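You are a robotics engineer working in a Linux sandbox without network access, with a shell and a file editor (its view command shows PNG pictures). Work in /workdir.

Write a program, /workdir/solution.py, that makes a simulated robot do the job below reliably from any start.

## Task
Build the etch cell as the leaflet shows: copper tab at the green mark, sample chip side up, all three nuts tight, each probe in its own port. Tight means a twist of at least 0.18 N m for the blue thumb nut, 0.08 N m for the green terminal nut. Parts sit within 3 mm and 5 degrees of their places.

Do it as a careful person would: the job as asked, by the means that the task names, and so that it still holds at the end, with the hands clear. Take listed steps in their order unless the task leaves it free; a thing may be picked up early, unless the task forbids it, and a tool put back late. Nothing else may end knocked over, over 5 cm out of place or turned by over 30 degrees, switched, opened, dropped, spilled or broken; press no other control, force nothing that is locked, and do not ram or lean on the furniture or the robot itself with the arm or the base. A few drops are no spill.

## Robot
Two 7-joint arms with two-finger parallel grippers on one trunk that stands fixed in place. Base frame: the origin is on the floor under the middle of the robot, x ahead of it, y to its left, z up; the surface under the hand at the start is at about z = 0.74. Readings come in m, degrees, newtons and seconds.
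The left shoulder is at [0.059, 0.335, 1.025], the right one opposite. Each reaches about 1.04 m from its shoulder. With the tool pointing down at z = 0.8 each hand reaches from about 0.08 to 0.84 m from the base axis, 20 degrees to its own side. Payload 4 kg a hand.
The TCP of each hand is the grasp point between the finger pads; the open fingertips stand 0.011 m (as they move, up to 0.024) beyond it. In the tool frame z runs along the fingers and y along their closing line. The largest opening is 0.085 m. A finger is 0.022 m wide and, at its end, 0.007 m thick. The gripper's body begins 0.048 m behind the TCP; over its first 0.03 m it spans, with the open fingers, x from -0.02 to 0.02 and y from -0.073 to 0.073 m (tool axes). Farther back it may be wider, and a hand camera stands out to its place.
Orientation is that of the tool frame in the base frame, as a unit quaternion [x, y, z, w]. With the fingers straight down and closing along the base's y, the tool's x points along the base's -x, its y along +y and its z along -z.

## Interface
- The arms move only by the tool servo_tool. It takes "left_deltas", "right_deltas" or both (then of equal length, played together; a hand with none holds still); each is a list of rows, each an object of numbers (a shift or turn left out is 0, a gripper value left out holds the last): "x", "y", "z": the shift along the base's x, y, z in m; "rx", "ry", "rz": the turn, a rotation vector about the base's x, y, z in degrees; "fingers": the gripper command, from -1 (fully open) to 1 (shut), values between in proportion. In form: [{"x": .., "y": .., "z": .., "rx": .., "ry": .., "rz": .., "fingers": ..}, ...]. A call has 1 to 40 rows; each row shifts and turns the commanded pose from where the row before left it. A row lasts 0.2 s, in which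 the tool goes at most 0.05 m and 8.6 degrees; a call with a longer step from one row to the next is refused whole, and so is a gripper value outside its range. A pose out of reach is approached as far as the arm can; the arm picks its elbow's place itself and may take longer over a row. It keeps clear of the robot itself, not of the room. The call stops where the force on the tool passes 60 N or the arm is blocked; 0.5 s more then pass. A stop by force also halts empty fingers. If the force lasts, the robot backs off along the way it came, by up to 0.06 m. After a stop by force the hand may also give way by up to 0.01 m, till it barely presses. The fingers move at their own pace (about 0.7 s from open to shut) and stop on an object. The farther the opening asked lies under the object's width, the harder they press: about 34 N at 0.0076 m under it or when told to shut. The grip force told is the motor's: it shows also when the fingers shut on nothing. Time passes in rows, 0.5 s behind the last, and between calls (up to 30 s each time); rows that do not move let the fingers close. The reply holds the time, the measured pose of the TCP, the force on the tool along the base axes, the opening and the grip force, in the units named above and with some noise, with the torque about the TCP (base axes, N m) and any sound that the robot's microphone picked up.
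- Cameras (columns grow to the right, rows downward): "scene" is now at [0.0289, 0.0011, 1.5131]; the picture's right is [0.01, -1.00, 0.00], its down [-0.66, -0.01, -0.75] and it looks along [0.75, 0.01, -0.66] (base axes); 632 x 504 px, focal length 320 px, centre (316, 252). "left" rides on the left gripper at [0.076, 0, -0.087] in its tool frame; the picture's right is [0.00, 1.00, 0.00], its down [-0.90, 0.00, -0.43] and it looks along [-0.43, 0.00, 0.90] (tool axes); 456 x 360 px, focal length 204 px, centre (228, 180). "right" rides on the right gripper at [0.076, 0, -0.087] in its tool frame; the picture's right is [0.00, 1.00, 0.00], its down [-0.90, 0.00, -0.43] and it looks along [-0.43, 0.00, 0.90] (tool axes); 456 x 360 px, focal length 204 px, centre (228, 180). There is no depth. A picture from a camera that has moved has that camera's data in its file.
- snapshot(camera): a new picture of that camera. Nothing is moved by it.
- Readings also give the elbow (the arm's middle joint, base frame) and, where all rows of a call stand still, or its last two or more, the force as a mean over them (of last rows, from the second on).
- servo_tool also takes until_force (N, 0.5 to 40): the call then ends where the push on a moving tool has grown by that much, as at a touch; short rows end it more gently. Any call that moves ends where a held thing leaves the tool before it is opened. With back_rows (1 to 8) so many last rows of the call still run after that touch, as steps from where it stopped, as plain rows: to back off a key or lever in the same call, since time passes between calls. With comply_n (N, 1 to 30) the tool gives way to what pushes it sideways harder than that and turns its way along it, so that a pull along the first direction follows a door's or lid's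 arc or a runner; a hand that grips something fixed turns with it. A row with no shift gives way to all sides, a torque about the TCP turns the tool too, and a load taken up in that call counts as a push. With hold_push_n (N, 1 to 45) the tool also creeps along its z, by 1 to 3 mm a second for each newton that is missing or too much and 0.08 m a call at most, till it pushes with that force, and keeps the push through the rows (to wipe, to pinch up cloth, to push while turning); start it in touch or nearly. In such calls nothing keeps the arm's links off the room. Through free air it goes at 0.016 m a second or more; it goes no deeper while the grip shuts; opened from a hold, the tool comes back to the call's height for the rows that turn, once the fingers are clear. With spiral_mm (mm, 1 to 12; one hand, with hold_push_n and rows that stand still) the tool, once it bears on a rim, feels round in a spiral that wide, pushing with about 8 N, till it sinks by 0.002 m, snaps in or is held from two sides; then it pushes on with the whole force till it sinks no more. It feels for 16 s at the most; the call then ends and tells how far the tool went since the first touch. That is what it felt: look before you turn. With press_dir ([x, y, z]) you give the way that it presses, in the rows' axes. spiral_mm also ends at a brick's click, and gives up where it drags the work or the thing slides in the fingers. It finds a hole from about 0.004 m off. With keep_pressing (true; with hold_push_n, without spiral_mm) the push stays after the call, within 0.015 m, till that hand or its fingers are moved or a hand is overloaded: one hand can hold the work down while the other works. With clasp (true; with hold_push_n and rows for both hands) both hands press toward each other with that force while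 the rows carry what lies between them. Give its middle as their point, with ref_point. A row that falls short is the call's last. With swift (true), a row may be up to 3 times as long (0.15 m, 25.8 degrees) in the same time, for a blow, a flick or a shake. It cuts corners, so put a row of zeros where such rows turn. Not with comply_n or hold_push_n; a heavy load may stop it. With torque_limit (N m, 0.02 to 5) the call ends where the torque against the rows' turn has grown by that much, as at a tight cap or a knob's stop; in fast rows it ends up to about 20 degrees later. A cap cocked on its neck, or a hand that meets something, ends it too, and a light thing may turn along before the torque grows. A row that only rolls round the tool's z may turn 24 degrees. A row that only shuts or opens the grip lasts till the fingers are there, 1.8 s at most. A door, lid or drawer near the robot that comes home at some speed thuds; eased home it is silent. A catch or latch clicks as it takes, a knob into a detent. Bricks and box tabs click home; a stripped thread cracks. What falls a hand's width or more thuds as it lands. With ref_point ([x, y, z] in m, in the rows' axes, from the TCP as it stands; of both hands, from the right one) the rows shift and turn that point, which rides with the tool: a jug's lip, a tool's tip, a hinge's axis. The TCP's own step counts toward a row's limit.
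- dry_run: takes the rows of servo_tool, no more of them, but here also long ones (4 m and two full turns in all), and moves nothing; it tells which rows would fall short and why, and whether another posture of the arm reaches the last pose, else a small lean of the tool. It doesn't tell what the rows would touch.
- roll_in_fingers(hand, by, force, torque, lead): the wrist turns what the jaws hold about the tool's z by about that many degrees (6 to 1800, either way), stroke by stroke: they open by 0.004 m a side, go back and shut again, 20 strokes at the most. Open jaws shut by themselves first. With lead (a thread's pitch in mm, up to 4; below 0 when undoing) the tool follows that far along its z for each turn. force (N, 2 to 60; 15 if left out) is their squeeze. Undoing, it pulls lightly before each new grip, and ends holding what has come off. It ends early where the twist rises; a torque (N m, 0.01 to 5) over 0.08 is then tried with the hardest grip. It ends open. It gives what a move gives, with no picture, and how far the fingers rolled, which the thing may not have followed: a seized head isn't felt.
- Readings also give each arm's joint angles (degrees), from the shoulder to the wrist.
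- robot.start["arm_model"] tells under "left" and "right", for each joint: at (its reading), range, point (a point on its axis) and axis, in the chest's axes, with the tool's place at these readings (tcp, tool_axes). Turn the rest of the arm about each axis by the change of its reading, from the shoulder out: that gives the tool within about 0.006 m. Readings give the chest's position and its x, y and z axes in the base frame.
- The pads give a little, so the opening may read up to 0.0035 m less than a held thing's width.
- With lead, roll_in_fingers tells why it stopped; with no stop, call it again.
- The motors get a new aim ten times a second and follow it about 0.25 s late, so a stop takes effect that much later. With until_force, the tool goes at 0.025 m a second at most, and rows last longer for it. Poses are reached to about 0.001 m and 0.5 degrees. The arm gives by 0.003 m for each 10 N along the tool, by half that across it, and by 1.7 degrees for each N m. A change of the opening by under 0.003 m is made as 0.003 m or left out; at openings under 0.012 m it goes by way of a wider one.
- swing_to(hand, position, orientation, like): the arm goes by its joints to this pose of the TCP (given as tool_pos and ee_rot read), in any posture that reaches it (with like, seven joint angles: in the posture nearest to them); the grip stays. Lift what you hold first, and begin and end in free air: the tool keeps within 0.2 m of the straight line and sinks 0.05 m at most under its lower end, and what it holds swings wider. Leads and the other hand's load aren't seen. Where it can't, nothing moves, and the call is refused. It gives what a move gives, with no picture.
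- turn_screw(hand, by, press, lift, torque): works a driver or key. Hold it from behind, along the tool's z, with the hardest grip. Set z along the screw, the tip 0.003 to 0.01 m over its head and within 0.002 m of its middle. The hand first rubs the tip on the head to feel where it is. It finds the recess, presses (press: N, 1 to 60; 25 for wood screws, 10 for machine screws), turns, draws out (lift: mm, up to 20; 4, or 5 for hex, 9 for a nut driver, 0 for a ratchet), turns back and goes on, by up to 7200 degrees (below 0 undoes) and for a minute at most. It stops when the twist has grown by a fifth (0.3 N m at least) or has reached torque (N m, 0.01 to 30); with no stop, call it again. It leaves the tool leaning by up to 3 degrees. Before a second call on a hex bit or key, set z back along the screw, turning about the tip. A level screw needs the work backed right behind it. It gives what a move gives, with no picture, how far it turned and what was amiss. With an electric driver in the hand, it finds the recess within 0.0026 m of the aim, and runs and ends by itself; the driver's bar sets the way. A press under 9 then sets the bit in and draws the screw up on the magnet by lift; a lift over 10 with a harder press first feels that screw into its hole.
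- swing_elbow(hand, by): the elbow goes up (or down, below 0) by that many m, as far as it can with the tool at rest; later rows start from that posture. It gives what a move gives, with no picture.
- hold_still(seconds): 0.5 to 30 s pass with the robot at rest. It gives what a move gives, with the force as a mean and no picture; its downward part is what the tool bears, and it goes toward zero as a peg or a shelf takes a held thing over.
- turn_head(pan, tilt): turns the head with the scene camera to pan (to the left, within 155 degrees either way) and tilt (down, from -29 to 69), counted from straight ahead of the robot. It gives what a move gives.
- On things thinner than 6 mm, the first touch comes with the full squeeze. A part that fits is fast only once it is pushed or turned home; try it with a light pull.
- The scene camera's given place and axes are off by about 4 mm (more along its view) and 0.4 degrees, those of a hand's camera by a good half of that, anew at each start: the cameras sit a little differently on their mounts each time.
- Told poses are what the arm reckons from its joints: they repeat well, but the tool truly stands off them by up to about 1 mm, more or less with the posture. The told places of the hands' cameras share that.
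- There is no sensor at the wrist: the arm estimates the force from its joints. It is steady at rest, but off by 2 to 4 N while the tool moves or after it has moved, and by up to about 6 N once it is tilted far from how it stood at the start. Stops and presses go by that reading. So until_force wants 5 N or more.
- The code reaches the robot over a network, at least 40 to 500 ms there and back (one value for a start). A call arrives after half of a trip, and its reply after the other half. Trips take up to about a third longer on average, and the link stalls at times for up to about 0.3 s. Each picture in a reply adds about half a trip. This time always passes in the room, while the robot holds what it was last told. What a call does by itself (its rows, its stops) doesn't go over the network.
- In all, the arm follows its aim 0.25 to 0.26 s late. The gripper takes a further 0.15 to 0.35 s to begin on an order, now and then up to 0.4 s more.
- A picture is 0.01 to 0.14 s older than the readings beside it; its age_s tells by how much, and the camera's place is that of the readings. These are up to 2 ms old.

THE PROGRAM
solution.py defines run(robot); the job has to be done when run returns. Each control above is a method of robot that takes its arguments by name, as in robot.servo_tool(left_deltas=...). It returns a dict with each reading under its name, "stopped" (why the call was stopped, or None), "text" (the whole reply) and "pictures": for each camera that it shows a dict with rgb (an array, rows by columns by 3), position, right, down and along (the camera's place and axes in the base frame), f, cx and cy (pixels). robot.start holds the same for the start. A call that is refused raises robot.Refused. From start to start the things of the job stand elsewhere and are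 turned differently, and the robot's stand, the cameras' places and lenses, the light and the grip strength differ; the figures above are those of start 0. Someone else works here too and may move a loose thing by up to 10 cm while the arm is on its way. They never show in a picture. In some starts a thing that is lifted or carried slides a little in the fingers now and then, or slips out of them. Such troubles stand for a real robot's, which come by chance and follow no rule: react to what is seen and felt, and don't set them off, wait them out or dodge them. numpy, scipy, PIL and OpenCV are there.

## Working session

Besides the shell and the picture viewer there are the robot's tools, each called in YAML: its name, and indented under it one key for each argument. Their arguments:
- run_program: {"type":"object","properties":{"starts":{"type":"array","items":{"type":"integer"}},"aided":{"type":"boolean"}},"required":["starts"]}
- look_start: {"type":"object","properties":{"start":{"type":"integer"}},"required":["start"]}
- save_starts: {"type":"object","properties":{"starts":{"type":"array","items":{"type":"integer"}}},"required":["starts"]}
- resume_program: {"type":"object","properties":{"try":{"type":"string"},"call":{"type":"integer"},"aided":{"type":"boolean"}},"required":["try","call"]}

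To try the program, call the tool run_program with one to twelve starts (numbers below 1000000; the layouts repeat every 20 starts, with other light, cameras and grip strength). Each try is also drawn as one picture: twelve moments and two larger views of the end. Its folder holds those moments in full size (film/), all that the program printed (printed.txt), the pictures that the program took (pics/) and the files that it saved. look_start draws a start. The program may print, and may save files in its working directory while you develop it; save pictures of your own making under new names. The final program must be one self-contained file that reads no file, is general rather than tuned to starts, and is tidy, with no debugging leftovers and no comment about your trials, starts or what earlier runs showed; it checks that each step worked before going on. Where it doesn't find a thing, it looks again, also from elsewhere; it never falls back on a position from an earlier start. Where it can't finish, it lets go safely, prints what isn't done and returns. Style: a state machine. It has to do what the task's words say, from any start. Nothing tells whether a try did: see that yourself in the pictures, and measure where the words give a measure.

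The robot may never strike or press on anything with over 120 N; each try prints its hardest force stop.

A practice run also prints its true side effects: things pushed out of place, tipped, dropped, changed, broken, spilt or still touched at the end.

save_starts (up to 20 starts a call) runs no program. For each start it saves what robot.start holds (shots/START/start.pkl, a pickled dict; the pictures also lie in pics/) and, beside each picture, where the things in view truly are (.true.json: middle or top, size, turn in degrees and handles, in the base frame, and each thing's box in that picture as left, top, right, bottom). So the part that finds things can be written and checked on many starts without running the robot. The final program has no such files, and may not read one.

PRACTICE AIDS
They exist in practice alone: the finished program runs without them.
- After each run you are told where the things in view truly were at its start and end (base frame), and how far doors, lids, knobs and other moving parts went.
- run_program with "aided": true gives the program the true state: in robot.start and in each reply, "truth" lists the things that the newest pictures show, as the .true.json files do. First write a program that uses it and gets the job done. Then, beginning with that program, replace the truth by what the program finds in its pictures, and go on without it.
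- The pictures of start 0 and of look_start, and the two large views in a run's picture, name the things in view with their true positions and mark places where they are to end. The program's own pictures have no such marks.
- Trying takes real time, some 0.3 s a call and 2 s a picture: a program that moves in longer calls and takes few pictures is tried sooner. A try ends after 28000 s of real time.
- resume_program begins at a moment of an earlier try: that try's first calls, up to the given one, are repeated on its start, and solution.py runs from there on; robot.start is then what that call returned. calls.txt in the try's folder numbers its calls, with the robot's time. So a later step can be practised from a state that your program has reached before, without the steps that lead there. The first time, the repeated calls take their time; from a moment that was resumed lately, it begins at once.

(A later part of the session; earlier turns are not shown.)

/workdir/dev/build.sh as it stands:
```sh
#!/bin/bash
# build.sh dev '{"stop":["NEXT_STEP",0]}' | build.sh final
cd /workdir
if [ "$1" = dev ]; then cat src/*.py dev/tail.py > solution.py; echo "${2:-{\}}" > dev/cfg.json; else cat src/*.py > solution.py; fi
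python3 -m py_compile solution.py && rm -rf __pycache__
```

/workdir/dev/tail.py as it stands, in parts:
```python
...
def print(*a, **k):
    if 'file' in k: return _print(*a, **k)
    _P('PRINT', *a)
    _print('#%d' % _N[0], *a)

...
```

View /workdir/pics/a.png

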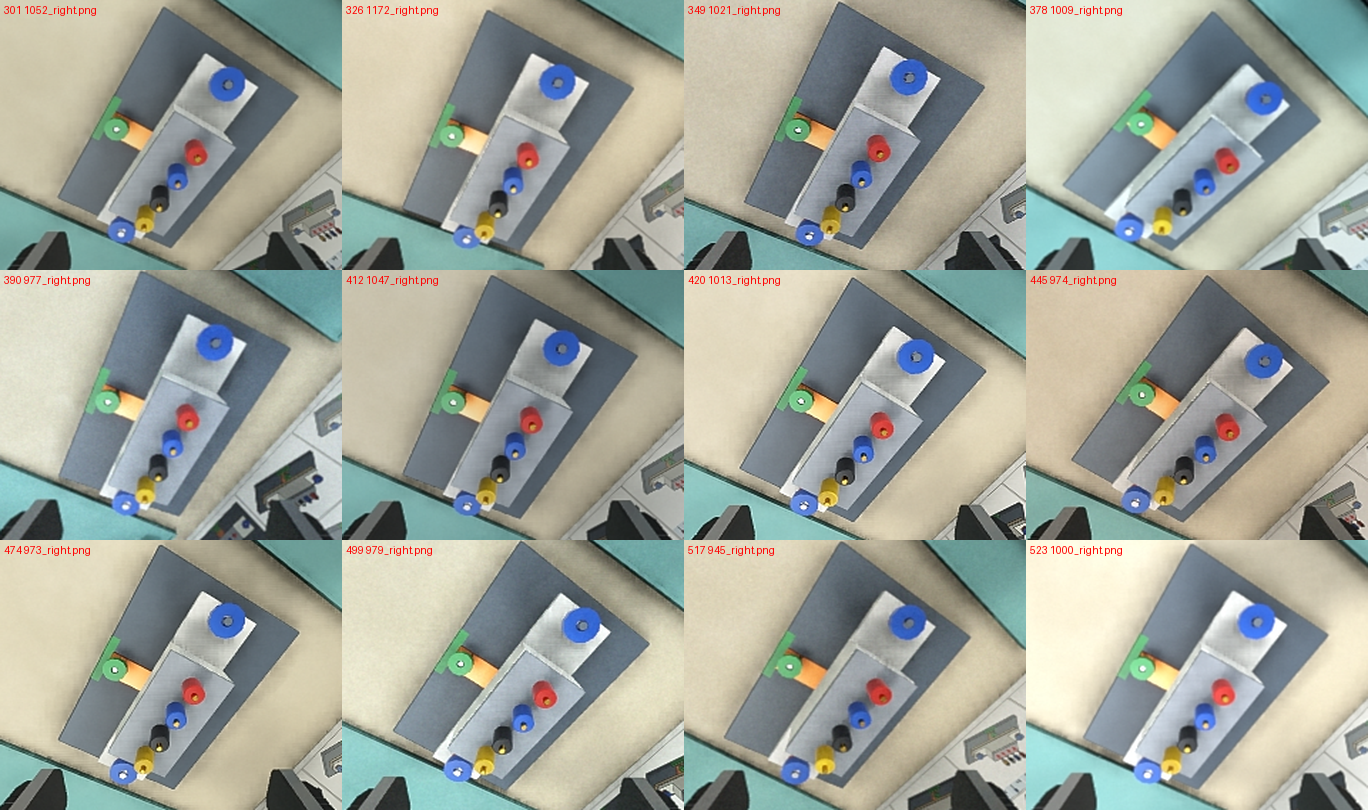

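```bash
cd /workdir; cat src/f_job.py
```

```text
# ---------------------------------------------------------------------------------------------
# The job
# ---------------------------------------------------------------------------------------------

class State(Enum):
    SURVEY = auto()
    NEXT_STEP = auto()
    LOCATE = auto()
    SEARCH = auto()
    CHOOSE = auto()
    DRAG = auto()
    PICK = auto()
    SET_DOWN = auto()
    ALIGN = auto()
    INSERT = auto()
    TIGHTEN = auto()
    CHECK = auto()
    INSPECT = auto()
    RECOVER = auto()
    FINISH = auto()
    DONE = auto()


SURVEY_PLACES = ((540, 40), (640, 190), (540, 330), (640, 450))     # for the left hand; mirrored for the right
SURVEY_ROLLS = (90, 170, 240, 40)       # each new sweep looks from another side
MOST_TROUBLES = 10                      # in one step


class Job:
    def __init__(self, robot):
        self.link = Link(robot)
        self.hands = [Hand(self.link, name) for name in ("left", "right")]
        self.hand = self.hands[0]
        self.world = World()
        self.state = State.SURVEY
        self.done = {}          # the part that each finished step has put in place
        self.step = STEPS[0]
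        self.thing = None       # the part of the current step
        self.views = []         # the current hand's newest pictures of it
        self.plan = None
        self.to_seat = False    # whether the plan takes the part to its seat, not just to a better place
        self.held = None        # the part's pose in the tool's frame
        self.doubted = None     # where a part last seemed to be gone as the hand came to take it
        self.outdated = True    # whether the whole table has to be looked at anew
        self.troubles, self.detours = Counter(), Counter()      # for each step
        self.fumbles = 0        # picks in a row that did not get hold of the part
        self.drags = 0          # since a part was last taken
        self.misses = 0         # tries to feed the held part onto its guide
        self.sweeps = 0

    def run(self):
        while self.state is not State.DONE:
            self.state = self.advance()

    def advance(self):
        try:
            return getattr(self, self.state.name.lower())()
        except Trouble as trouble:
            self.troubles[self.step] += 1
            print(f"{self.step.kind.name}: {trouble}")
            return State.RECOVER if self.troubles[self.step] < MOST_TROUBLES else State.FINISH

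    # Helpers for moving and looking

    def use(self, hand):
        """Makes this the working hand, with the other one out of its way."""
        if hand is not self.hand:
            self.rise()
            self.views = []
        self.hand = hand
        for other in self.hands:
            if other is not hand:
                other.park()

    def clear_height(self):
        """The height of the TCP at which the hand, with what it holds, passes over everything."""
        if self.held is None:
            return self.world.top() + 45
        return self.world.top(but=self.thing) + 15 + max(30, carry(self.held, self.thing.kind.hull())[:, 2].max())

    def rise(self):
        if self.hand.pose[2, 3] < self.clear_height() - 3:
            self.hand.move(at_height(self.hand.pose, self.clear_height()))

    def look_from(self, pose):
        self.hand.travel(pose, self.clear_height(), step=45.0 if self.held is None else 28.0)
        return self.hand.look()

    def look_at(self, point, distance):
        """Two pictures of the point, from the sides where least stands in the way. Each new try varies them."""
        distance, others = max(distance, self.clear_height() - point[2]), self.world.screens(but=self.thing)
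        change = 20 * ((self.troubles[self.step] + self.detours[self.step] + 1) % 3 - 1)
        poses = [self.hand.facing(point, distance, roll + change) for roll in (165, 85, 235, 45)]
        poses.sort(key=lambda pose: hidden_share((pose @ CAMERA_IN_TOOL)[:3, 3], point, others) // 0.2)
        self.rise()
        self.hand.set_fingers(WIDEST)
        self.views = [self.look_from(pose) for pose in poses[:2]]

    def sweep(self, hand, nearer=0):
        """Pictures of the hand's half of the table."""
        self.use(hand)
        hand.set_fingers(WIDEST)
        roll = SURVEY_ROLLS[self.sweeps % len(SURVEY_ROLLS)]
        return [self.look_from(hand.upright(np.array((x - nearer, hand.side * y, 950.0)), roll)) for x, y in SURVEY_PLACES]

    def circle_cell(self):
        """Pictures of the cell from all sides."""
        self.rise()
        self.hand.set_fingers(WIDEST)
        over = at_height(self.world.base.pose, max(TABLE_Z + 160, self.clear_height()))[:3, 3]
        return [self.look_from(self.hand.upright(over, roll)) for roll in (30, 100, 170, 240)]

    def calibrate_hand(self):
        hand, views = self.hand, self.circle_cell()
        fit = calibrate(views, self.world.base.pose)
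        if fit.quality < 0.7:
            hand.mount[:] = 0
            raise Trouble(f"the {hand.name} camera could not be calibrated")
        hand.gains[:] = white_balance(views, fit.pose)
        hand.height_error, hand.calibrated = fit.pose[2, 3] - TABLE_Z, True
        self.world.move_base(at_height(fit.pose, TABLE_Z))

    def sight_cell(self, view, views=()):
        """Measures the base in the view or, failing that, looks for it in the other views."""
        if not (self.world.sight_cell(view, self.carried(view)) or views and self.world.find_base(views)):
            self.outdated = True
            raise Trouble("the base is not where it was")

    # Helpers for the held part

    def carried(self, view):
        """What the hand held in this view."""
        return [] if self.held is None else [Thing(self.thing.kind, view.tool @ self.held)]

    def sight_before_pick(self, view):
        """Makes sure that the part is still there, if this view can tell."""
        thing, kind, others = self.thing, self.thing.kind, self.world.screens(but=self.thing)
        if isinstance(kind, Slab):
            fit = fit_edges(kind, thing.pose, [view], (3, 3, 0, 0, 0, 2))
        elif hidden_share(view.eye, middle_of(kind, thing.pose), others) > 0.2:
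            return
        elif tilt_of(thing.pose) < 50:
            fit = fit_round(kind, thing.pose, [view], (3, 3, 0, 0, 0, 0), others)
        else:
            fit, middle = fit_patch(kind, thing.pose, [view], (2, 2, 2, 0, 0, 0)), middle_of(kind, thing.pose)
            seen = view.on_plane(view.project(middle_of(kind, fit.pose)), middle[2])       # one picture tells no depth
            fit.pose = shifted(thing.pose, seen - middle)
        if believed(kind, fit, expected=True) and apart(fit.pose, thing.pose) < 4:
            thing.pose = self.plan.start = at_height(between(fit.pose, thing.pose, 0.5), thing.pose[2, 3])
        elif self.doubted is None or norm(self.doubted - middle_of(kind, thing.pose)) > 3:
            # If it is then found at the same place again, it is this view that fails.
            self.doubted = middle_of(kind, thing.pose)
            raise Trouble("it is no longer where it was seen")

    def check_hold(self):
        if not self.hand.holds(self.thing.kind.width):
            raise Trouble("it is no longer in the fingers")

    def sight_held(self, view, doubt=0.6):
        """The held part's pose by a picture. doubt tells how far along the pads it may sit from where it is taken to."""
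        self.check_hold()
        kind, before = self.thing.kind, view.tool @ self.held
        plumb = np.degrees(np.arctan2(-view.tool[2, 0], -view.tool[2, 2]))      # a part slides downward between the pads
        pads = view.tool @ frame((fingertip(kind.width) - grip_band(kind)[1]) * UP, (0, plumb, 0))
        slab = isinstance(kind, Slab)
        sigma = (4, 0.4, 3, 0.5, 4, 0.4) if slab else (doubt, 0.2, 0, 0, 0, 0)
        fit = fit_edges(kind, before, [view], sigma, axes=pads, known=True)
        moved = not slab and norm((fit.pose - before)[:3, 3]) > doubt + 0.8
        if moved or not believed(kind, fit):
            # One picture hardly tells a round part's depth, so that is only left free once it seems to have slid.
            sigma = (4, 0.4, 4, 0.5, 6, 0.4) if slab else (doubt, 0.2, 4, 0, 4, 0)
            slid = best_of(fit_edges(kind, shifted(before, z * pads[:3, 2]), [view], sigma, axes=pads, known=True)
                           for z in (0, 4, -4, 8))
            fit = slid if slid.quality >= fit.quality + (0 if moved else 0.1) else fit
        if believed(kind, fit, expected=True):
            return fit.pose
        if kind in PROBES:      # it shows little of itself, and its port can be felt for
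            return before
        raise Trouble("it does not sit in the fingers as it should")

    def measure_held(self, view, doubt=0.6):
        self.held = inv(view.tool) @ self.sight_held(view, doubt)

    def caught(self):
        """Whether the held part has caught on something, and been pushed up in the fingers."""
        view, hull = self.hand.look(), self.thing.kind.hull()
        return (carry(self.sight_held(view), hull) - carry(view.tool @ self.held, hull))[:, 2].max() > 2.2

    def release(self):
        if self.held is not None:
            self.thing.pose, self.held = self.hand.pose @ self.held, None
        self.hand.set_fingers(self.thing.kind.width + 2 * FINGER_GAP)
        self.hand.feel(raised(self.hand.pose, 12), 4)

    def over_seat(self, height):
        """The tool's pose that has the held part at this height over its seat."""
        goal = self.world.seat(self.step, like=self.plan.goal)
        if self.step.thread:
            tool = goal @ self.plan.grip
            return shifted(tool, goal[:3, 3] + height * UP - (tool @ self.held)[:3, 3])
        return raised(goal, height) @ inv(self.held)

    def height_over_seat(self):
        return (self.hand.pose @ self.held - self.world.seat(self.step))[2, 3]

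    def missed(self, again=True):
        """Backs off the guide, to try again or to put the part back and take it anew."""
        self.misses += 1
        self.hand.feel(at_height(self.hand.pose, self.over_seat(self.step.entry + 10)[2, 3]), 3, force=25)
        if self.misses > 3 or not again:
            raise Trouble("it does not go in")
        return State.ALIGN

    def seated(self, step, thing, views):
        """Whether the pictures show the part in this step's seat; if so, the step is done."""
        if not self.world.sight_seated(step, thing, views):
            return False
        self.done[step] = thing
        return True

    # Helpers for planning

    def seat_target(self):
        step = self.step
        seat = raised(self.world.seat(step, like=self.thing.pose), step.drop)
        # Only from above can the camera tell where a probe's tip is.
        pitches = IN_LINE if step.thread else CAMERA_ABOVE if step.kind in PROBES else ANY_PITCH
        return Target(spun(seat) if isinstance(step.kind, Round) else [seat], step.entry - step.drop, step.lowest_tips, pitches)

    def spot_targets(self):
        """Ways to set the part down in front of the base, the most useful first."""
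        kind = self.thing.kind
        spot = free_spot(self.world.base.pose, self.world.things(but=self.thing), 110 if isinstance(kind, Slab) else 60)
        upright = level((*spot, TABLE_Z), yaw_of(self.world.base.pose))
        if isinstance(kind, Slab):      # a slanting grip, whose fingertips stand out under the slab, has to let go early
            flat = [Target([upright @ level(gap * UP, turn + side * off) for turn in kind.turns for side in (-1, 1)],
                           lowest_tips=TIP_GAP - gap) for gap in (0, 4) for off in (0, 45, 90)]
            return [Target(tipping(kind, upright, lean)) for lean in (120, 110) if kind is OVERTURNED_LID] + flat
        lying = centred_at(kind, np.array((*spot, TABLE_Z + kind.width / 2)), 90)
        return [Target(spun(upright))] * (kind not in PROBES) + [Target([
            turned(lying, way * UP, middle_of(kind, lying)) @ level((0, 0, 0), over)
            for way in (60, 90, 120, 240, 270, 300) for over in (0, 180)])]

    def can_go_straight(self):
        """Whether the part lies so that its pose in the fingers will be known well enough for its seat."""
        kind, pose = self.thing.kind, self.thing.pose
        if kind in PROBES and abs(tilt_of(pose) - 90) < 0.1:
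            return part_room(self.world.things(but=self.thing), kind, pose) > 3     # so it rests on nothing else
        return kind is COPPER or tilt_of(pose) < 8 and kind is not OVERTURNED_LID

    def plan_move(self):
        """Finds the best way to the part's seat or, failing that, to a better place; returns whether there is one."""
        direct = [self.seat_target()] if self.can_go_straight() else []
        hands = sorted(self.hands, key=lambda hand: hand is not self.hand)
        for gap, target, hand in product((FINGER_GAP, CRAMPED_GAP), direct + self.spot_targets(), hands):
            for plan in islice(plan_moves(self.thing, target, [hand], self.world.things(but=self.thing), gap), 12):
                self.use(hand)
                take, leave = plan.start @ plan.grip, plan.goal @ plan.grip
                if hand.can_follow([take, raised(take, LIFT), raised(leave, target.entry + 15), leave]):
                    self.plan, self.to_seat, self.thing.pose = plan, target in direct, plan.start
                    return True
        return False

    def count_detour(self):
        self.detours[self.step] += 1
        if self.detours[self.step] % 6 == 0:
            raise Trouble("it does not get any nearer to its seat")

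    # States

    def survey(self):
        """Finds the things of the job, and calibrates both cameras on the base."""
        world, views = self.world, []
        if self.thing is None:
            for hand in self.hands:
                hand.park()
        for hand in self.hands:
            views += self.sweep(hand)
            found = world.find_base(views)
            if found and not hand.calibrated:
                self.calibrate_hand()
        self.sweeps += 1
        if not found:
            raise Trouble("the base was not seen")
        for hand in self.hands:
            if not hand.calibrated:
                self.use(hand)
                self.calibrate_hand()
        for view in views:
            view.balance()
        world.find_all(views)
        self.outdated = False
        return State.NEXT_STEP

    def next_step(self):
        step = next((step for step in STEPS if step not in self.done), None)
        if step is None:
            return State.INSPECT
        self.step, seat = step, self.world.seat(step)
        loose = [thing for thing in self.world.parts if thing.kind.name == step.kind.name and thing not in self.done.values()]
        self.thing = min(loose, key=lambda thing: np.inf if thing.pose is None else apart(thing.pose, seat))
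        return State.LOCATE

    def locate(self):
        """Looks at the part from two sides, close by."""
        step, thing, world = self.step, self.thing, self.world
        if thing.pose is None:
            return State.SEARCH
        point, seat = middle_of(thing.kind, thing.pose), world.seat(step)
        self.use(min(self.hands, key=lambda hand: (max(norm((point - hand.shoulder)[:2]), 690), norm(seat[:3, 3] - hand.shoulder))))
        self.look_at(point, 125 if isinstance(thing.kind, Slab) else 100)
        if apart(thing.pose, seat) < 25:
            self.sight_cell(self.views[-1], self.views)
            if step.thread and world.sight_on_stud(step, thing, self.views):
                return State.TIGHTEN
            if not step.thread and self.seated(step, thing, self.views):
                return State.NEXT_STEP
        thing.seated = False
        fit = world.fit(thing, thing.pose, self.views)
        if not believed(thing.kind, fit):
            world.refuted.append(replace(thing))
            return State.SEARCH
        thing.pose = fit.pose
        if step.kind is LID:
            thing.kind = lid_side(thing.pose, self.views)
        if step.thread and norm((middle_of(thing.kind, thing.pose) - world.seat(step)[:3, 3])[:2]) < 10:
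            return State.TIGHTEN        # so near to the stud, it can only be on it
        return State.CHOOSE

    def search(self):
        """Looks for the part in the newest pictures, then round the cell, then all over the table."""
        print(f"{self.step.kind.name}: looking for it")
        self.count_detour()
        if self.views and self.world.find(self.thing, self.views):
            return State.LOCATE
        views = self.circle_cell()
        if self.world.find(self.thing, views):
            return State.LOCATE
        self.sweeps += 1
        for hand in sorted(self.hands, key=lambda hand: hand is not self.hand):
            views += self.sweep(hand, nearer=130 * (self.sweeps % 2))
            if self.world.find(self.thing, views):
                return State.LOCATE
        raise Trouble("it is nowhere to be seen")

    def choose(self):
        upright_probe = self.thing.kind in PROBES and tilt_of(self.thing.pose) < 45
        if (self.fumbles < 2 or upright_probe) and self.plan_move():
            return State.PICK
        if upright_probe:
            raise Trouble("no way was found to take it")
        return State.DRAG

    def drag(self):
        """Draws a part that the fingers can't get round into the open, under their tips."""
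        obstacles = self.world.things(but=self.thing)
        lengths, enough = ((20,), 20) if self.drags < 2 else ((40, 20), 6)
        shifts = [shift for length in lengths for shift in drag_shifts(self.thing, obstacles, length, enough)[:3]]
        self.fumbles, self.drags = 0, self.drags + 1
        for hand, tool, shift in islice(plan_drags(self.thing, shifts, self.hands, obstacles), 20):
            self.use(hand)
            if hand.can_follow([raised(tool, LIFT), tool, shifted(tool, shift)]):
                break
        else:
            raise Trouble("no way was found to take it")
        hand.set_fingers(0)
        hand.travel(raised(tool, 25), self.clear_height())
        if not hand.feel(raised(tool, 5), 4):
            raise Trouble("the fingers met something on the way down")
        hand.feel(raised(tool, -5), 1, force=5)
        hand.drag(shift)
        self.thing.pose = shifted(self.thing.pose, 0.7 * shift)
        self.rise()
        self.count_detour()
        return State.LOCATE

    def pick(self):
        hand, thing, kind, grip = self.hand, self.thing, self.thing.kind, self.plan.grip
        hand.set_fingers(kind.width + 2 * self.plan.gap)
        self.sight_before_pick(self.look_from(raised(thing.pose @ grip, 32)))
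        goal = thing.pose @ grip
        self.fumbles += 1
        if not (hand.feel(raised(goal, 5), 4) and hand.feel(goal, 1.5)) and hand.pose[2, 3] > goal[2, 3] + 1.5:
            raise Trouble("the fingers met something on the way down")
        hand.set_fingers(0)
        if not hand.holds(kind.width):
            raise Trouble("the fingers did not get hold of it")
        self.fumbles = self.drags = self.misses = 0
        # The fingers centre the part and turn it square to their pads.
        off = inv(goal) @ hand.pose
        self.held = inv(grip @ frame((off[0, 3], 0, off[2, 3]), (0, turn_between(np.eye(4), off)[1], 0)))
        hand.move(raised(hand.pose, LIFT), step=14)
        self.measure_held(hand.look(), doubt=1.5)
        return State.ALIGN if self.to_seat else State.SET_DOWN

    def set_down(self):
        self.measure_held(self.look_from(raised(self.plan.goal, 25) @ inv(self.held)))
        self.lower(self.plan.goal)
        self.release()
        thing = self.thing
        if thing.kind is OVERTURNED_LID and tilt_of(thing.pose) > 90:       # let go of, it tips over
            thing.kind, thing.pose = LID, at_height(level(carry(thing.pose, LID.height * UP), yaw_of(thing.pose)), TABLE_Z)
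        self.count_detour()
        return State.LOCATE

    def lower(self, place):
        """Lowers the held part to a place, or till it touches."""
        goal = place @ inv(self.held)
        if self.hand.feel(raised(goal, 5), 3):
            self.hand.feel(goal, 1)
        elif self.thing.kind in PROBES and tilt_of(place) < 8:
            self.hand.spiral()

    def align(self):
        """Brings the part just over its guide, measuring both in the same pictures."""
        hand, step = self.hand, self.step
        goal = self.over_seat(step.entry + 8)
        goal, base = at_height(goal, max(goal[2, 3], self.clear_height())), self.world.base.pose
        if step.kind in (RING, THUMB_NUT) and (inv(base) @ hand.pose)[0, 3] * step.seat[0] < 0:
            # A small part goes to the far stud in front of the open body, not over it.
            hand.travel(shifted(goal, base[:3, :3] @ (-step.seat[0], -120, 0)), self.clear_height(), step=28.0)
        if step.kind is COPPER:     # it is held off its middle, so the ends of the base may not show from right over it
            self.world.sight_cell(view := self.look_from(shifted(goal, 60 * goal[:3, 0])), self.carried(view))
        view = self.look_from(goal)
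        self.measure_held(view)
        steep = tilt_of(view.tool @ DOWN) < 35      # else the camera sees too little of the cell to measure it
        if steep:
            self.sight_cell(view)
            self.world.sight_host(step, view, self.carried(view))
        for height in (6, 4.5, 3, 2):
            if not hand.feel(self.over_seat(step.entry + height), 4):
                return self.missed()
            view = hand.look()
            self.check_hold()
            if steep:
                self.world.sight_cell(view, self.carried(view), doubt=0.5)      # from this near, its ends may not show
                self.world.sight_host(step, view, self.carried(view))
            points = carry(self.held, step.kind.hull())
            errors = carry(view.tool, points) - carry(self.over_seat(step.entry + height), points)
            if norm(errors[:, :2], axis=1).max() < step.play:
                break
        return State.INSERT

    def insert(self):
        """Feeds the part onto its guide, looks whether it has caught on it, and lowers it to its seat."""
        hand, step = self.hand, self.step
        end = step.thread.length if step.thread else step.drop
        first = max(step.entry - 7, end)
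        hand.feel(self.over_seat(first), 1.2)
        if step.kind in PROBES and self.height_over_seat() > first + 2:
            hand.spiral()
            if self.height_over_seat() > first:
                return self.missed()
            self.release()
            return State.CHECK
        if self.caught():
            return self.missed(again=isinstance(step.kind, Slab))
        if self.height_over_seat() > first + 2:
            return self.missed()
        if first < end + 4 or hand.feel(self.over_seat(end + 3), 3, force=9):
            hand.feel(self.over_seat(end - 2 * bool(step.thread)), 1)
        # A probe that binds slides home once let go; but after a miss it may have been pushed up, and stand on the lid.
        if self.height_over_seat() > end + 2 and (step.kind not in PROBES or self.misses):
            return self.missed()
        if step.thread:
            return State.TIGHTEN
        self.release()
        return State.CHECK

    def tighten(self):
        """Screws the nut down till the twist is reached, and again till it turns no further."""
        if self.held is None:
            self.reach_round_nut()
        hand, thing, thread = self.hand, self.thing, self.step.thread
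        thing.pose, thing.seated, self.held = hand.pose @ self.held, True, None
        lowest = raised(hand.pose, (self.world.seat(self.step) - thing.pose)[2, 3])
        back, forth = (self.roll_room(lowest, way) for way in (1, -1))
        cramped, back, forth = back + forth < 360, min(back, 55), min(forth, 55)
        start = turned(hand.pose, cramped * back * UP, lowest[:3, 3])
        turned_by, free, tight = 0.0, cramped, False
        while turned_by < 360 * (thread.length / thread.pitch + 2.5):
            here = at_height(start, max(start[2, 3] - thread.pitch * turned_by / 360, lowest[2, 3]))
            # Beside the cell's body the hand has room for short strokes only.
            if free and hand.stroke(here, back + forth, thing.kind.width, thread):
                turned_by += back + forth
                continue
            hand.set_fingers(thing.kind.width + 2 * FINGER_GAP)
            hand.move(here)
            was_tight, (rolled, tight) = tight, hand.screw(back + forth if cramped else 720, thread)
            turned_by += max(rolled, 20)
            if was_tight and tight and rolled < 60:     # the pads may ride over a corner of the knob before they bite
                self.release()
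                return State.CHECK
            free = cramped and not tight
        raise Trouble("it does not get tight")

    def roll_room(self, tool, way):
        """How far the hand, with the nut in its seat, can roll one way (1 is counterclockwise); 180 if all round."""
        things, width = self.world.things(but=self.thing), self.thing.kind.width
        return next((angle - 1 for angle in range(1, 181)
                     if hand_room(things, turned(tool, way * angle * UP, tool[:3, 3]), width) < 1.5), 180)

    def reach_round_nut(self):
        """Brings the open fingers round a nut that is already on its stud."""
        thing, seat = self.thing, self.world.seat(self.step)
        thing.pose = raised(seat, np.clip((middle_of(thing.kind, thing.pose) - middle_of(thing.kind, seat))[2], 0, self.step.thread.length))
        plans = plan_moves(thing, self.seat_target(), self.hands, self.world.things(but=thing))
        self.plan = next(plans, None)
        if self.plan is None:
            raise Trouble("no way was found to take it")
        self.use(self.plan.hand)
        self.hand.set_fingers(thing.kind.width + 2 * FINGER_GAP)
        goal = at_height(self.plan.goal, thing.pose[2, 3]) @ self.plan.grip
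        self.sight_cell(self.look_from(at_height(goal, self.clear_height())))
        if not self.hand.feel(at_height(self.world.seat(self.step, like=self.plan.goal), thing.pose[2, 3]) @ self.plan.grip, 3):
            raise Trouble("the fingers met something on the way down")
        self.held = inv(self.plan.grip)

    def check(self):
        """Looks whether the part is in its seat."""
        self.look_at(middle_of(self.step.kind, self.world.seat(self.step)), 100)
        self.world.sight_cell(self.views[-1])
        self.world.sight_host(self.step, self.views[-1], [])
        if not self.seated(self.step, self.thing, self.views):
            raise Trouble("it is not seen in its seat")
        return State.NEXT_STEP

    def inspect(self):
        """Looks over the finished cell; a probe that is no longer in its port is put there again."""
        ports = [step for step in STEPS if step.kind in PROBES]
        self.look_at(np.mean([middle_of(step.kind, self.world.seat(step)) for step in ports], axis=0), 100)
        self.sight_cell(self.views[-1])
        for step in ports:
            if not self.seated(step, self.done[step], self.views):
                self.done.pop(step).seated = False
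                raise Trouble(f"the {step.kind.name} is no longer in its port")
        return State.FINISH

    def empty_hand(self):
        """Puts back what the hand holds where it was taken from, and gets the hand clear."""
        hand = self.hand
        if self.held is not None and hand.holds(self.thing.kind.width):
            hand.travel(raised(self.plan.start @ inv(self.held), LIFT), self.clear_height(), step=28.0)
            self.lower(self.plan.start)
        elif self.held is not None:
            self.thing.pose, self.held = at_height(hand.pose @ self.held, TABLE_Z + TRAY_FLOOR), None
        if self.thing is not None and hand.pose[2, 3] < self.clear_height() - 3 or self.held is not None:
            self.release()
        self.rise()

    def recover(self):
        """Starts the step afresh; after repeated trouble, with a new look at the whole table."""
        self.empty_hand()
        return State.SURVEY if self.outdated or self.troubles[self.step] % 3 == 0 else State.NEXT_STEP

    def finish(self):
        """Leaves the hands empty and clear, and tells what isn't done."""
        for action in (self.empty_hand, *(hand.park for hand in self.hands)):
            try:
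                action()
            except Trouble as trouble:
                print(f"While getting clear: {trouble}")
        missing = [step.kind.name for step in STEPS if step not in self.done]
        print(f"Not done: {', '.join(missing)}." if missing else "The etch cell is built.")
        return State.DONE


def run(robot):
    Job(robot).run()
```

```bash
cd /workdir; cp solution.py final_039.py; grep -n -i "thread" src/a_model.py src/d_plan.py src/e_world.py | head -20; sed -n '/def screw/,/^    def [a-z_]*(self.*$/p' src/c_arm.py; sed -n '/def stroke/,$p' src/c_arm.py | head -40; for s in 301 326 349 378 390 412 420 445 474 499 517 523; do echo -n "$s: "; python3 - <<E
L=[l.split() for l in open('runs/039_start$s/calls.txt')]
out=[]
for i,l in enumerate(L):
    if l[-1]=='roll_in_fingers': out.append(f"{l[0]}:{float(l[1])-float(L[i-1][1]):.0f}")
print(' '.join(out))
E
done
```

```text
src/a_model.py:314:class Thread:
src/a_model.py:329:    thread: Thread = None
src/a_model.py:334:def on_studs(kind, x, z, play=1.1, thread=None):
src/a_model.py:335:    return Step(kind, BASE, (x, 0, z), STUD_TOP - z, play, thread)
src/a_model.py:345:    *(on_studs(THUMB_NUT, x, 58, 0.7, Thread(1.25, 7.5, 0.18, 0.3)) for x in (-STUD_X, STUD_X)),
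src/a_model.py:346:    Step(TERMINAL_NUT, COPPER, (0, TERMINAL_Y, 5), TERMINAL_TOP - 5, 0.7, Thread(1.0, 6, 0.08, 0.16)),
src/e_world.py:218:        fits = [fit for share in (0, 0.5, 1) if (fit := self.fit_in_seat(step, thing, views, share * step.thread.length))]
    def screw(self, by, thread):
        """Turns a nut down by so many degrees at most; returns how far it went, and whether it became tight."""
        self.aim = None
        reply = self.link.call("roll_in_fingers", hand=self.name, by=by, lead=thread.pitch, torque=thread.twist)
        stopped = reply["stopped"] or ""
        slipping = re.search(r"slip, at about ([\d.]+) N m", stopped)
        tight = "torque asked for" in stopped or bool(slipping) and float(slipping[1]) > 1.1 * thread.tight
        if stopped and not tight:
            raise Trouble(f"the screwing was stopped: {stopped}")
        return reply["fingers rolled"], tight

    def spiral(self):
    def stroke(self, start, by, width, thread):
        """Takes a nut anew at start and turns it by a part of a turn; returns whether it ran freely."""
        rows = [fingers_row(width + 6), *rows_between(straight(self.origin(), start, 5, 8)), fingers_row(width - 1.5)]
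        self.aim = None if self.link.call("servo_tool", **{f"{self.name}_deltas": rows})["stopped"] else start
        end = raised(turned(start, -by * UP, start[:3, 3]), -thread.pitch * by / 360)
        return self.aim is not None and not self.follow(straight(start, end, 5, 8), torque_limit=thread.twist)

    def screw(self, by, thread):
        """Turns a nut down by so many degrees at most; returns how far it went, and whether it became tight."""
        self.aim = None
        reply = self.link.call("roll_in_fingers", hand=self.name, by=by, lead=thread.pitch, torque=thread.twist)
        stopped = reply["stopped"] or ""
        slipping = re.search(r"slip, at about ([\d.]+) N m", stopped)
        tight = "torque asked for" in stopped or bool(slipping) and float(slipping[1]) > 1.1 * thread.tight
        if stopped and not tight:
            raise Trouble(f"the screwing was stopped: {stopped}")
        return reply["fingers rolled"], tight

    def spiral(self):
        """Feels round for the hole that the held part has just missed, and lets the part down into it."""
        self.aim = None
        self.link.call("servo_tool", **{f"{self.name}_deltas": [{}] * 3}, hold_push_n=5, spiral_mm=4, press_dir=[0, 0, -1])

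    def park(self):
        """Goes out of the other hand's way; if it can, by the joints and into the arm's usual posture."""
        if self.parked:
            return
        pose = tool_pose((420, self.side * 520, 980), self.side * 90)
        try:
            self.link.call("swing_to", hand=self.name, position=(pose[:3, 3] / 1000).tolist(),
                           orientation=Rotation.from_matrix(pose[:3, :3]).as_quat().tolist(), like=POSTURES[self.name])
            self.aim = None
        except Trouble:
            self.move(pose)
        self.parked = True
301: 410:59 413:60 416:60 419:15 422:65 425:46 428:12 471:50 474:50 477:60 480:12 483:61 486:70 504:13 507:14 580:6 595:6 600:6 607:6 616:6 631:6 638:6 645:6 650:6 659:6 670:6 677:6 688:6 699:6 706:6 713:6 730:6 739:6 748:6 753:6 762:12 765:12
326: 425:50 428:50 431:50 434:13 437:13 535:50 538:50 541:50 544:12 547:12 733:6 758:6 771:6 798:6 805:6 810:6 817:6 822:6 857:12 860:12
349: 425:50 428:50 431:51 434:12 437:12 479:51 482:50 485:50 488:12 491:12 543:6 548:6 573:6 580:6 589:6 600:6 605:6 616:6 623:6 628:6 633:6 638:6 647:6 664:6 675:6 686:6 691:12 694:12 723:12 726:12
378: 398:61 401:63 404:60 407:12 410:13 479:50 482:51 485:51 488:13 491:12 580:6 589:6 594:6 607:6 612:6 627:6 648:6 667:6 678:6 695:6 708:12 711:12
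390: 397:60 400:61 403:60 406:13 409:12 452:50 455:50 458:59 461:13 550:6 565:6 572:6 577:6 608:6 617:6 628:6 633:6 640:6 651:6 666:6 673:6 686:13 689:14
412: 403:60 406:60 409:59 412:14 415:12 491:50 494:50 497:50 500:12 503:12 584:6 593:6 600:6 605:6 620:6 635:6 642:6 653:6 660:6 667:6 672:6 679:6 690:6 695:6 700:6 711:6 716:6 727:6 732:6 743:12 746:12
420: 391:60 394:60 397:60 400:13 403:12 475:50 478:50 481:50 484:15 487:12 580:6 587:6 598:6 603:6 644:6 651:6 658:6 681:6 686:6 701:6 708:12 711:12
445: 436:60 439:60 442:61 445:13 448:13 491:50 494:50 497:50 500:12 503:13 553:6 588:6 611:6 630:6 637:6 644:6 657:6 664:6 673:6 680:12 683:11
474: 430:61 433:60 436:60 439:15 442:15 485:50 488:49 491:51 494:13 497:13 553:6 576:6 581:6 586:6 591:6 602:6 617:6 622:6 629:6 642:6 651:6 668:6 673:6 682:6 687:12 690:12
499: 368:50 371:50 374:50 377:13 380:12 422:51 425:49 428:50 431:13 434:53 437:15 514:6 525:6 532:6 543:6 552:6 561:6 566:6 571:6 578:6 583:6 594:6 599:6 606:6 611:6 616:6 621:6 626:6 631:6 638:6 645:6 650:6 659:6 668:6 681:12 684:12
517: 380:61 383:61 386:60 389:12 392:12 435:50 438:50 441:50 444:12 447:12 533:6 552:6 581:6 596:6 607:6 644:6 667:12 670:12
523: 436:61 439:60 442:60 445:12 448:12 494:50 497:50 500:59 503:12 547:6 574:6 585:6 592:6 613:6 620:6 631:6 674:6 691:12 694:13
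```

```bash
cd /workdir; cat dev/tail.py; cat dev/res.sh; grep -h -i "roll_in" runs/038_start266/log.txt | cut -c1-420 | head -24
```

```text
# ======================================= DEV ONLY ============================================
import os as _os, pickle as _pk, json as _js, time as _tm, traceback as _tb, sys as _sys, io as _io
_CFG = _js.load(open('/workdir/dev/cfg.json'))
_LOG = None
_N = [0]; _LAST = ['left']
def _P(*a):
    print(*a, file=_LOG, flush=True)
def _ps(T):
    return 'None' if T is None else '[%.1f %.1f %.1f y%.1f t%.1f]' % (*T[:3, 3], yaw_of(T), tilt_of(T))
def _d(a, b):
    d = inv(a) @ b
    return '(%.2f %.2f %.2f | %.1f %.1f %.1f)' % (*d[:3, 3], *turn_between(np.eye(4), d))
_print = print
def print(*a, **k):
    if 'file' in k: return _print(*a, **k)
    _P('PRINT', *a)
    _print('#%d' % _N[0], *a)

_call = Link.call
def _logged_call(self, control, **kw):
    t = _tm.time()
    try:
        r = _call(self, control, **kw)
    except Trouble as e:
        _P('  REFUSED', control, e); raise
    if control != 'dry_run' or _CFG.get('count_dry', True): _N[0] += 1
    h = kw.get('hand') or kw.get('camera') or ('left' if 'left_deltas' in kw else 'right')
    R = self.readings
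    if control == 'snapshot':
        p = dict(r['pictures'][h]); cv2.imwrite('views/%03d.png' % _N[0], p.pop('rgb')[..., ::-1])
        _pk.dump((p, 1000 * np.array(R[h + '_tool_pos']) - _HE.get(h, 0) * UP, h, 1000 * R[h + '_opening']), open('views/%03d.pkl' % _N[0], 'wb'))
    elif control == 'hold_still' and kw['seconds'] == 0.5:
        h = _LAST[0]; _P('  #%d hold %s F %s' % (_N[0], np.round(np.array(R[h + '_tool_pos']) * 1000, 1).tolist(), R.get(h + '_mean force')))
    elif control == 'dry_run':
        _P('  #%d dry %s' % (_N[0], r['text'][:200]))
    else:
        rows = kw.get(h + '_deltas', []); _LAST[0] = h
        extra = {k: v for k, v in kw.items() if 'deltas' not in k and k not in ('hand', 'position', 'orientation', 'like')}
        _P('  #%d t%.0f %s %s n%d %s pos %s F %s open %.1f gf %.0f j %s %s' % (_N[0], R['time_s'], control[:5], h[0], len(rows), extra or '', np.round(np.array(R[h + '_tool_pos']) * 1000, 1).tolist(), R[h + '_contact_force'], 1000 * R[h + '_opening'], R[h + '_grasp_force'], [int(v) for v in R[h + '_joint angles']], 'STOP ' + r['stopped'][:110] if r['stopped'] else '') + (' yaw %.0f tq %s' % (yaw_of(frame(turn=Rotation.from_quat(R[h + '_ee_rot']).as_rotvec(degrees=True)) @ DOWN), R[h + '_wrist_torque'][2]) if 'torque_limit' in kw or control == 'roll_in_fingers' else ''))
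        known = ('time_s', 'left', 'right', 'chest', 'head', 'stopped')
        rest = [l for l in r['text'].split('\n') if not l.startswith(known)]
        if rest: _P('     ', ' | '.join(rest)[:400])
    return r
Link.call = _logged_call

_look = Hand.look
def _logged_look(self):
    _HE[self.name] = self.height_error
    v = _look(self); v.n = _N[0]; v.opening = self.opening
    _META[v.n] = (self.name, v.opening)
    return v
Hand.look = _logged_look
_META = {}; _FITS = []; _HE = {}
_DEPTH = [0]
def _wrap_fit(f, name):
    def g(kind, guess, views, *a, **k):
        _DEPTH[0] += 1
        try: fit = f(kind, guess, views, *a, **k)
        finally: _DEPTH[0] -= 1
        if not _DEPTH[0]:
            ns = [v.n for v in views]
            G = guess if np.ndim(guess) == 2 else centred_at(kind, guess)
            _P('    %s %s %s q%.2f %s d%s' % (name, kind.name + '(over)' * (kind is OVERTURNED_LID), ns, fit.quality, _ps(fit.pose), _d(G, fit.pose)))
            _FITS.append((name, 'OVER' if kind is OVERTURNED_LID else kind.name, ns, G, fit.pose, fit.quality))
        return fit
    return g
fit_edges = _wrap_fit(fit_edges, 'edge'); fit_round = _wrap_fit(fit_round, 'round'); fit_any_way_up = _wrap_fit(fit_any_way_up, 'any'); fit_patch = _wrap_fit(fit_patch, 'patch')
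_cal = calibrate
def calibrate(views, base):
    f = _cal(views, base); _P('    calibrate', np.round(views[0].mount, 2), _ps(f.pose), 'q%.2f' % f.quality); return f

_wb = white_balance
def white_balance(views, base):
    g = _wb(views, base); _P('    gains', np.round(g, 2)); return g
if _CFG.get('troubles'): MOST_TROUBLES = _CFG['troubles']
if _CFG.get('lenient'):
    _check = Job.check
    def _lenient(self):
        try: return _check(self)
        except Trouble as e:
            if 'not seen in its seat' not in str(e): raise
            print('LENIENT', self.step.kind.name, e)
            self.thing.pose, self.thing.seated = self.world.seat(self.step), True; self.done[self.step] = self.thing
            return State.NEXT_STEP
    Job.check = _lenient
_KINDS = {k.name: k for k in [BASE, PLATE_TRAY, CELL_TRAY, LEAFLET] + [s.kind for s in STEPS]}
_KINDS['OVER'] = OVERTURNED_LID
class _Pickler(_pk.Pickler):
    def persistent_id(self, o):
        if o is OVERTURNED_LID: return ('kind', 'OVER')
        if isinstance(o, (Slab, Round)): return ('kind', o.name)
        if isinstance(o, Step): return ('step', STEPS.index(o))
        if isinstance(o, State): return ('state', o.name)
        if isinstance(o, Link): return ('link',)
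        if isinstance(o, type) and o in (Job, Hand, World, Thing, Plan, Target): return ('cls', o.__name__)
        if isinstance(o, View): return ('view', o.n, o.mount, o.gains)
def _save(job, name):
    with open(name, 'wb') as f: _Pickler(f).dump(job)
def _view(folder, n, mount, gains=None):
    p, tcp, name, opening = _pk.load(open('%s/views/%03d.pkl' % (folder, n), 'rb'))
    p['rgb'] = cv2.imread('%s/views/%03d.png' % (folder, n))[..., ::-1]
    v = View(p, tcp, mount, np.ones(3, np.float32) if gains is None else gains, opening); v.n = n
    return v
def _load(name, link):
    class U(_pk.Unpickler):
        def persistent_load(self, i):
            if i[0] == 'view':
                try: return _view(_os.path.dirname(_os.path.dirname(name)), *i[1:])
                except Exception: return None
            return {'kind': lambda: _KINDS[i[1]], 'step': lambda: STEPS[i[1]], 'state': lambda: State[i[1]], 'link': lambda: link, 'cls': lambda: globals()[i[1]]}[i[0]]()
    job = U(open(name, 'rb')).load()
    job.views = [v for v in job.views if v is not None]
    for h in job.hands: h.__dict__.setdefault('gains', np.ones(3, np.float32))
    return job

def run(robot):
    global _LOG
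    _LOG = open('log.txt', 'w'); _os.makedirs('states', exist_ok=True); _os.makedirs('views', exist_ok=True)
    t0 = _tm.time(); _prev = None
    if _CFG.get('resume'):
        link = Link(robot); job = _load(_CFG['resume'], link)
        link.readings = {**_pk.load(open(_CFG['resume'] + '.r', 'rb')), **link.readings}
        _N[0] = int(_os.path.basename(_CFG['resume']).split('_')[0])
    else:
        job = Job(robot)
    if _CFG.get('patch'): globals()['job'] = job; exec(open(_CFG['patch']).read(), globals())
    try:
        while job.state is not State.DONE:
            name = 'states/%04d_%s' % (_N[0], job.state.name)
            _save(job, name); _pk.dump({k: v for k, v in job.link.readings.items() if k not in ('pictures', 'truth')}, open(name + '.r', 'wb'))
            _pk.dump(dict(meta=_META, fits=_FITS, mounts={h.name: h.mount for h in job.hands}, gains={h.name: h.gains for h in job.hands}), open('meta.pkl', 'wb'))
            _P('== %s %s call %d real %.0f' % (job.state.name, job.step.kind.name, _N[0], _tm.time() - t0))
            if job.state is State.PICK:
                p = job.plan; _P('    plan', p.hand.name, 'seat' if job.to_seat else 'spot', 'grip', _d(np.eye(4) @ DOWN, p.grip), 'take', _ps(p.start @ p.grip @ DOWN), 'leave', _ps(p.goal @ p.grip @ DOWN))
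            if job.state is State.NEXT_STEP and _prev is State.SURVEY:
                for t in job.world.things(): _P('    found', t.kind.name, _ps(t.pose))
                miss = [t.kind.name for t in job.world.parts if t.pose is None]
                if miss: _print('not found in survey', miss)
            if _CFG.get('stop') and job.state.name == _CFG['stop'][0] and len(job.done) >= _CFG['stop'][1]: break
            _prev = job.state; job.state = job.advance()
    except Exception:
        _P(_tb.format_exc()); _print(_tb.format_exc()[-700:])
    _pk.dump(dict(meta=_META, fits=_FITS, mounts={h.name: h.mount for h in job.hands}, gains={h.name: h.gains for h in job.hands}), open('meta.pkl', 'wb'))
    _print('steps done', len(job.done), 'calls', _N[0], 'real %.0f' % (_tm.time() - t0), 'cpu %.0f' % _tm.process_time(), 'MB', __import__('resource').getrusage(0).ru_maxrss // 1024)
#!/bin/bash
# res.sh RUN STATEFILE ['extra json'] : build for resuming
cd /workdir; d=$(ls -d runs/$1* | head -1); f=$(ls $d/states/$2* | grep -v '\.r$' | tail -1); echo $f
dev/build.sh dev "{\"resume\":\"/workdir/$f\"${3:+,$3}}"
```

```bash
cd /workdir; sed -n 476,512p runs/039_start301/calls.txt | tr '\n' ';'; cat > solution.py <<'E'
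def run(robot):
    def nuts():
        r = robot.snapshot(camera="right")
        return [t for t in r["truth"] if "thumb" in str(t)]
    def brief(r):
        known = ('time_s', 'left', 'right', 'chest', 'head', 'truth')
        return ' | '.join(l for l in r['text'].split('\n') if not l.startswith(known))[:500]
    print("reply of the resumed call:", brief(robot.start))
    print("before", nuts())
    for torque in (0.19, 0.25):
        r = robot.roll_in_fingers(hand="right", by=90, lead=1.25, torque=torque)
        print(torque, brief(r))
        print("after", nuts())
E
```

```text
476 1253.8 s servo_tool;477 1313.5 s roll_in_fingers;478 1314.4 s servo_tool;479 1322.2 s servo_tool;480 1334.7 s roll_in_fingers;481 1336.2 s servo_tool;482 1337.7 s servo_tool;483 1398.4 s roll_in_fingers;484 1399.8 s servo_tool;485 1405.0 s servo_tool;486 1475.5 s roll_in_fingers;487 1477.0 s servo_tool;488 1478.5 s servo_tool;489 1479.8 s servo_tool;490 1482.0 s servo_tool;491 1484.3 s servo_tool;492 1485.6 s hold_still;493 1485.8 s snapshot;494 1490.1 s servo_tool;495 1491.3 s hold_still;496 1491.6 s snapshot;497 1493.4 s servo_tool;498 1494.8 s servo_tool;499 1496.0 s hold_still;500 1496.2 s snapshot;501 1501.0 s servo_tool;502 1502.7 s servo_tool;503 1503.9 s servo_tool;504 1517.0 s roll_in_fingers;505 1518.5 s servo_tool;506 1520.4 s servo_tool;507 1534.1 s roll_in_fingers;508 1535.5 s servo_tool;509 1537.1 s servo_tool;510 1538.4 s servo_tool;511 1540.2 s servo_tool;512 1543.3 s servo_tool;
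```

resume_program:
  try: "039_start301"
  call: 507
  aided: true

```text
start 301: the program ran to its end; ended at 1559 s after 5 calls; force stops 0; side effects: none; picture: runs/040_start301/film.png
truly, at the start (base frame, m): etch cell base middle [0.667, -0.029, 0.779], turned -89.0 degrees; copper contact plate middle [0.576, 0.301, 0.765], turned -98.0 degrees; beige sample plate middle [0.672, 0.235, 0.761], turned -90.0 degrees; purple chip sample middle [0.525, 0.155, 0.753], turned -90.0 degrees; black seal plate middle [0.75, 0.235, 0.758], turned -90.0 degrees; white cell body middle [0.685, -0.295, 0.775], turned -90.0 degrees; orange spacer ring middle [0.608, -0.341, 0.75], turned 25.0 degrees; orange spacer ring middle [0.58, -0.394, 0.75], turned -122.0 degrees; grey cell lid middle [0.595, -0.233, 0.756], turned -90.0 degrees; red counter electrode middle [0.762, -0.317, 0.787], turned -90.0 degrees; blue reference electrode middle [0.762, -0.229, 0.787], turned -90.0 degrees; black heat probe middle [0.762, -0.361, 0.787], turned -90.0 degrees; yellow gas tube middle [0.762, -0.273, 0.787], turned -90.0 degrees; blue thumb nut middle [0.535, -0.323, 0.756], turned 90.0 degrees; blue thumb nut middle [0.535, -0.381, 0.756], turned 90.0 degrees; green terminal nut middle [0.466, 0.357, 0.75], turned 79.0 degrees
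truly, at the end (base frame, m): etch cell base middle [0.667, -0.029, 0.779], turned -90.0 degrees; copper contact plate middle [0.643, -0.028, 0.77], turned -89.0 degrees; beige sample plate middle [0.667, -0.028, 0.771], turned -89.0 degrees; purple chip sample middle [0.667, -0.029, 0.771], turned -91.0 degrees; black seal plate middle [0.667, -0.028, 0.778], turned -90.0 degrees; white cell body middle [0.667, -0.028, 0.808], turned -90.0 degrees; orange spacer ring middle [0.666, 0.057, 0.795], turned 53.0 degrees; orange spacer ring middle [0.668, -0.114, 0.795], turned -124.0 degrees; grey cell lid middle [0.595, -0.233, 0.756], turned -90.0 degrees; red counter electrode middle [0.762, -0.317, 0.787], turned -90.0 degrees; blue reference electrode middle [0.762, -0.229, 0.787], turned -90.0 degrees; black heat probe middle [0.762, -0.361, 0.787], turned -90.0 degrees; yellow gas tube middle [0.762, -0.273, 0.787], turned -90.0 degrees; blue thumb nut middle [0.666, 0.057, 0.806], turned 114.0 degrees; blue thumb nut middle [0.667, -0.115, 0.806], turned 92.0 degrees; green terminal nut middle [0.466, 0.357, 0.75], turned 79.0 degrees
reply of the resumed call: fingers rolled: 21.0 | strokes: 2 | stopped: the twist at the wrist rose to the torque asked for
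before [{'name': 'blue thumb nut', 'centre': [0.666, 0.057, 0.806], 'size': [0.027, 0.027, 0.016], 'yaw': 114.0, 'tilt': 0, 'foot_top_z': [0.798, 0.814]}, {'name': 'blue thumb nut', 'centre': [0.667, -0.115, 0.806], 'size': [0.027, 0.027, 0.016], 'yaw': 93.0, 'tilt': 0, 'foot_top_z': [0.798, 0.814]}]
0.19 fingers rolled: 0.0 | strokes: 2 | stopped: the twist at the wrist rose to the torque asked for
after [{'name': 'blue thumb nut', 'centre': [0.666, 0.057, 0.806], 'size': [0.027, 0.027, 0.016], 'yaw': 114.0, 'tilt': 0, 'foot_top_z': [0.798, 0.814]}, {'name': 'blue thumb nut', 'centre': [0.667, -0.115, 0.806], 'size': [0.027, 0.027, 0.016], 'yaw': 92.0, 'tilt': 0, 'foot_top_z': [0.798, 0.814]}]
0.25 fingers rolled: 1.0 | strokes: 2 | stopped: the twist at the wrist rose to the torque asked for
after [{'name': 'blue thumb nut', 'centre': [0.666, 0.057, 0.806], 'size': [0.027, 0.027, 0.016], 'yaw': 114.0, 'tilt': 0, 'foot_top_z': [0.798, 0.814]}, {'name': 'blue thumb nut', 'centre': [0.667, -0.115, 0.806], 'size': [0.027, 0.027, 0.016], 'yaw': 92.0, 'tilt': 0, 'foot_top_z': [0.798, 0.814]}]
```

```bash
cd /workdir; cat > solution.py <<'E'
def run(robot):
    def nuts():
        r = robot.snapshot(camera="right")
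        return [t for t in r["truth"] if "terminal" in str(t)]
    def brief(r):
        known = ('time_s', 'left', 'right', 'chest', 'head', 'truth')
        return ' | '.join(l for l in r['text'].split('\n') if not l.startswith(known))[:500]
    print("reply of the resumed call:", brief(robot.start))
    hand = min(("left", "right"), key=lambda h: robot.start[h + "_tool_pos"][2])
    print(hand, "before", nuts())
    for torque in (0.09, 0.12):
        r = robot.roll_in_fingers(hand=hand, by=15, lead=1.0, torque=torque)
        print(torque, brief(r))
        print("after", nuts())
E
```

```text
(no output)
```

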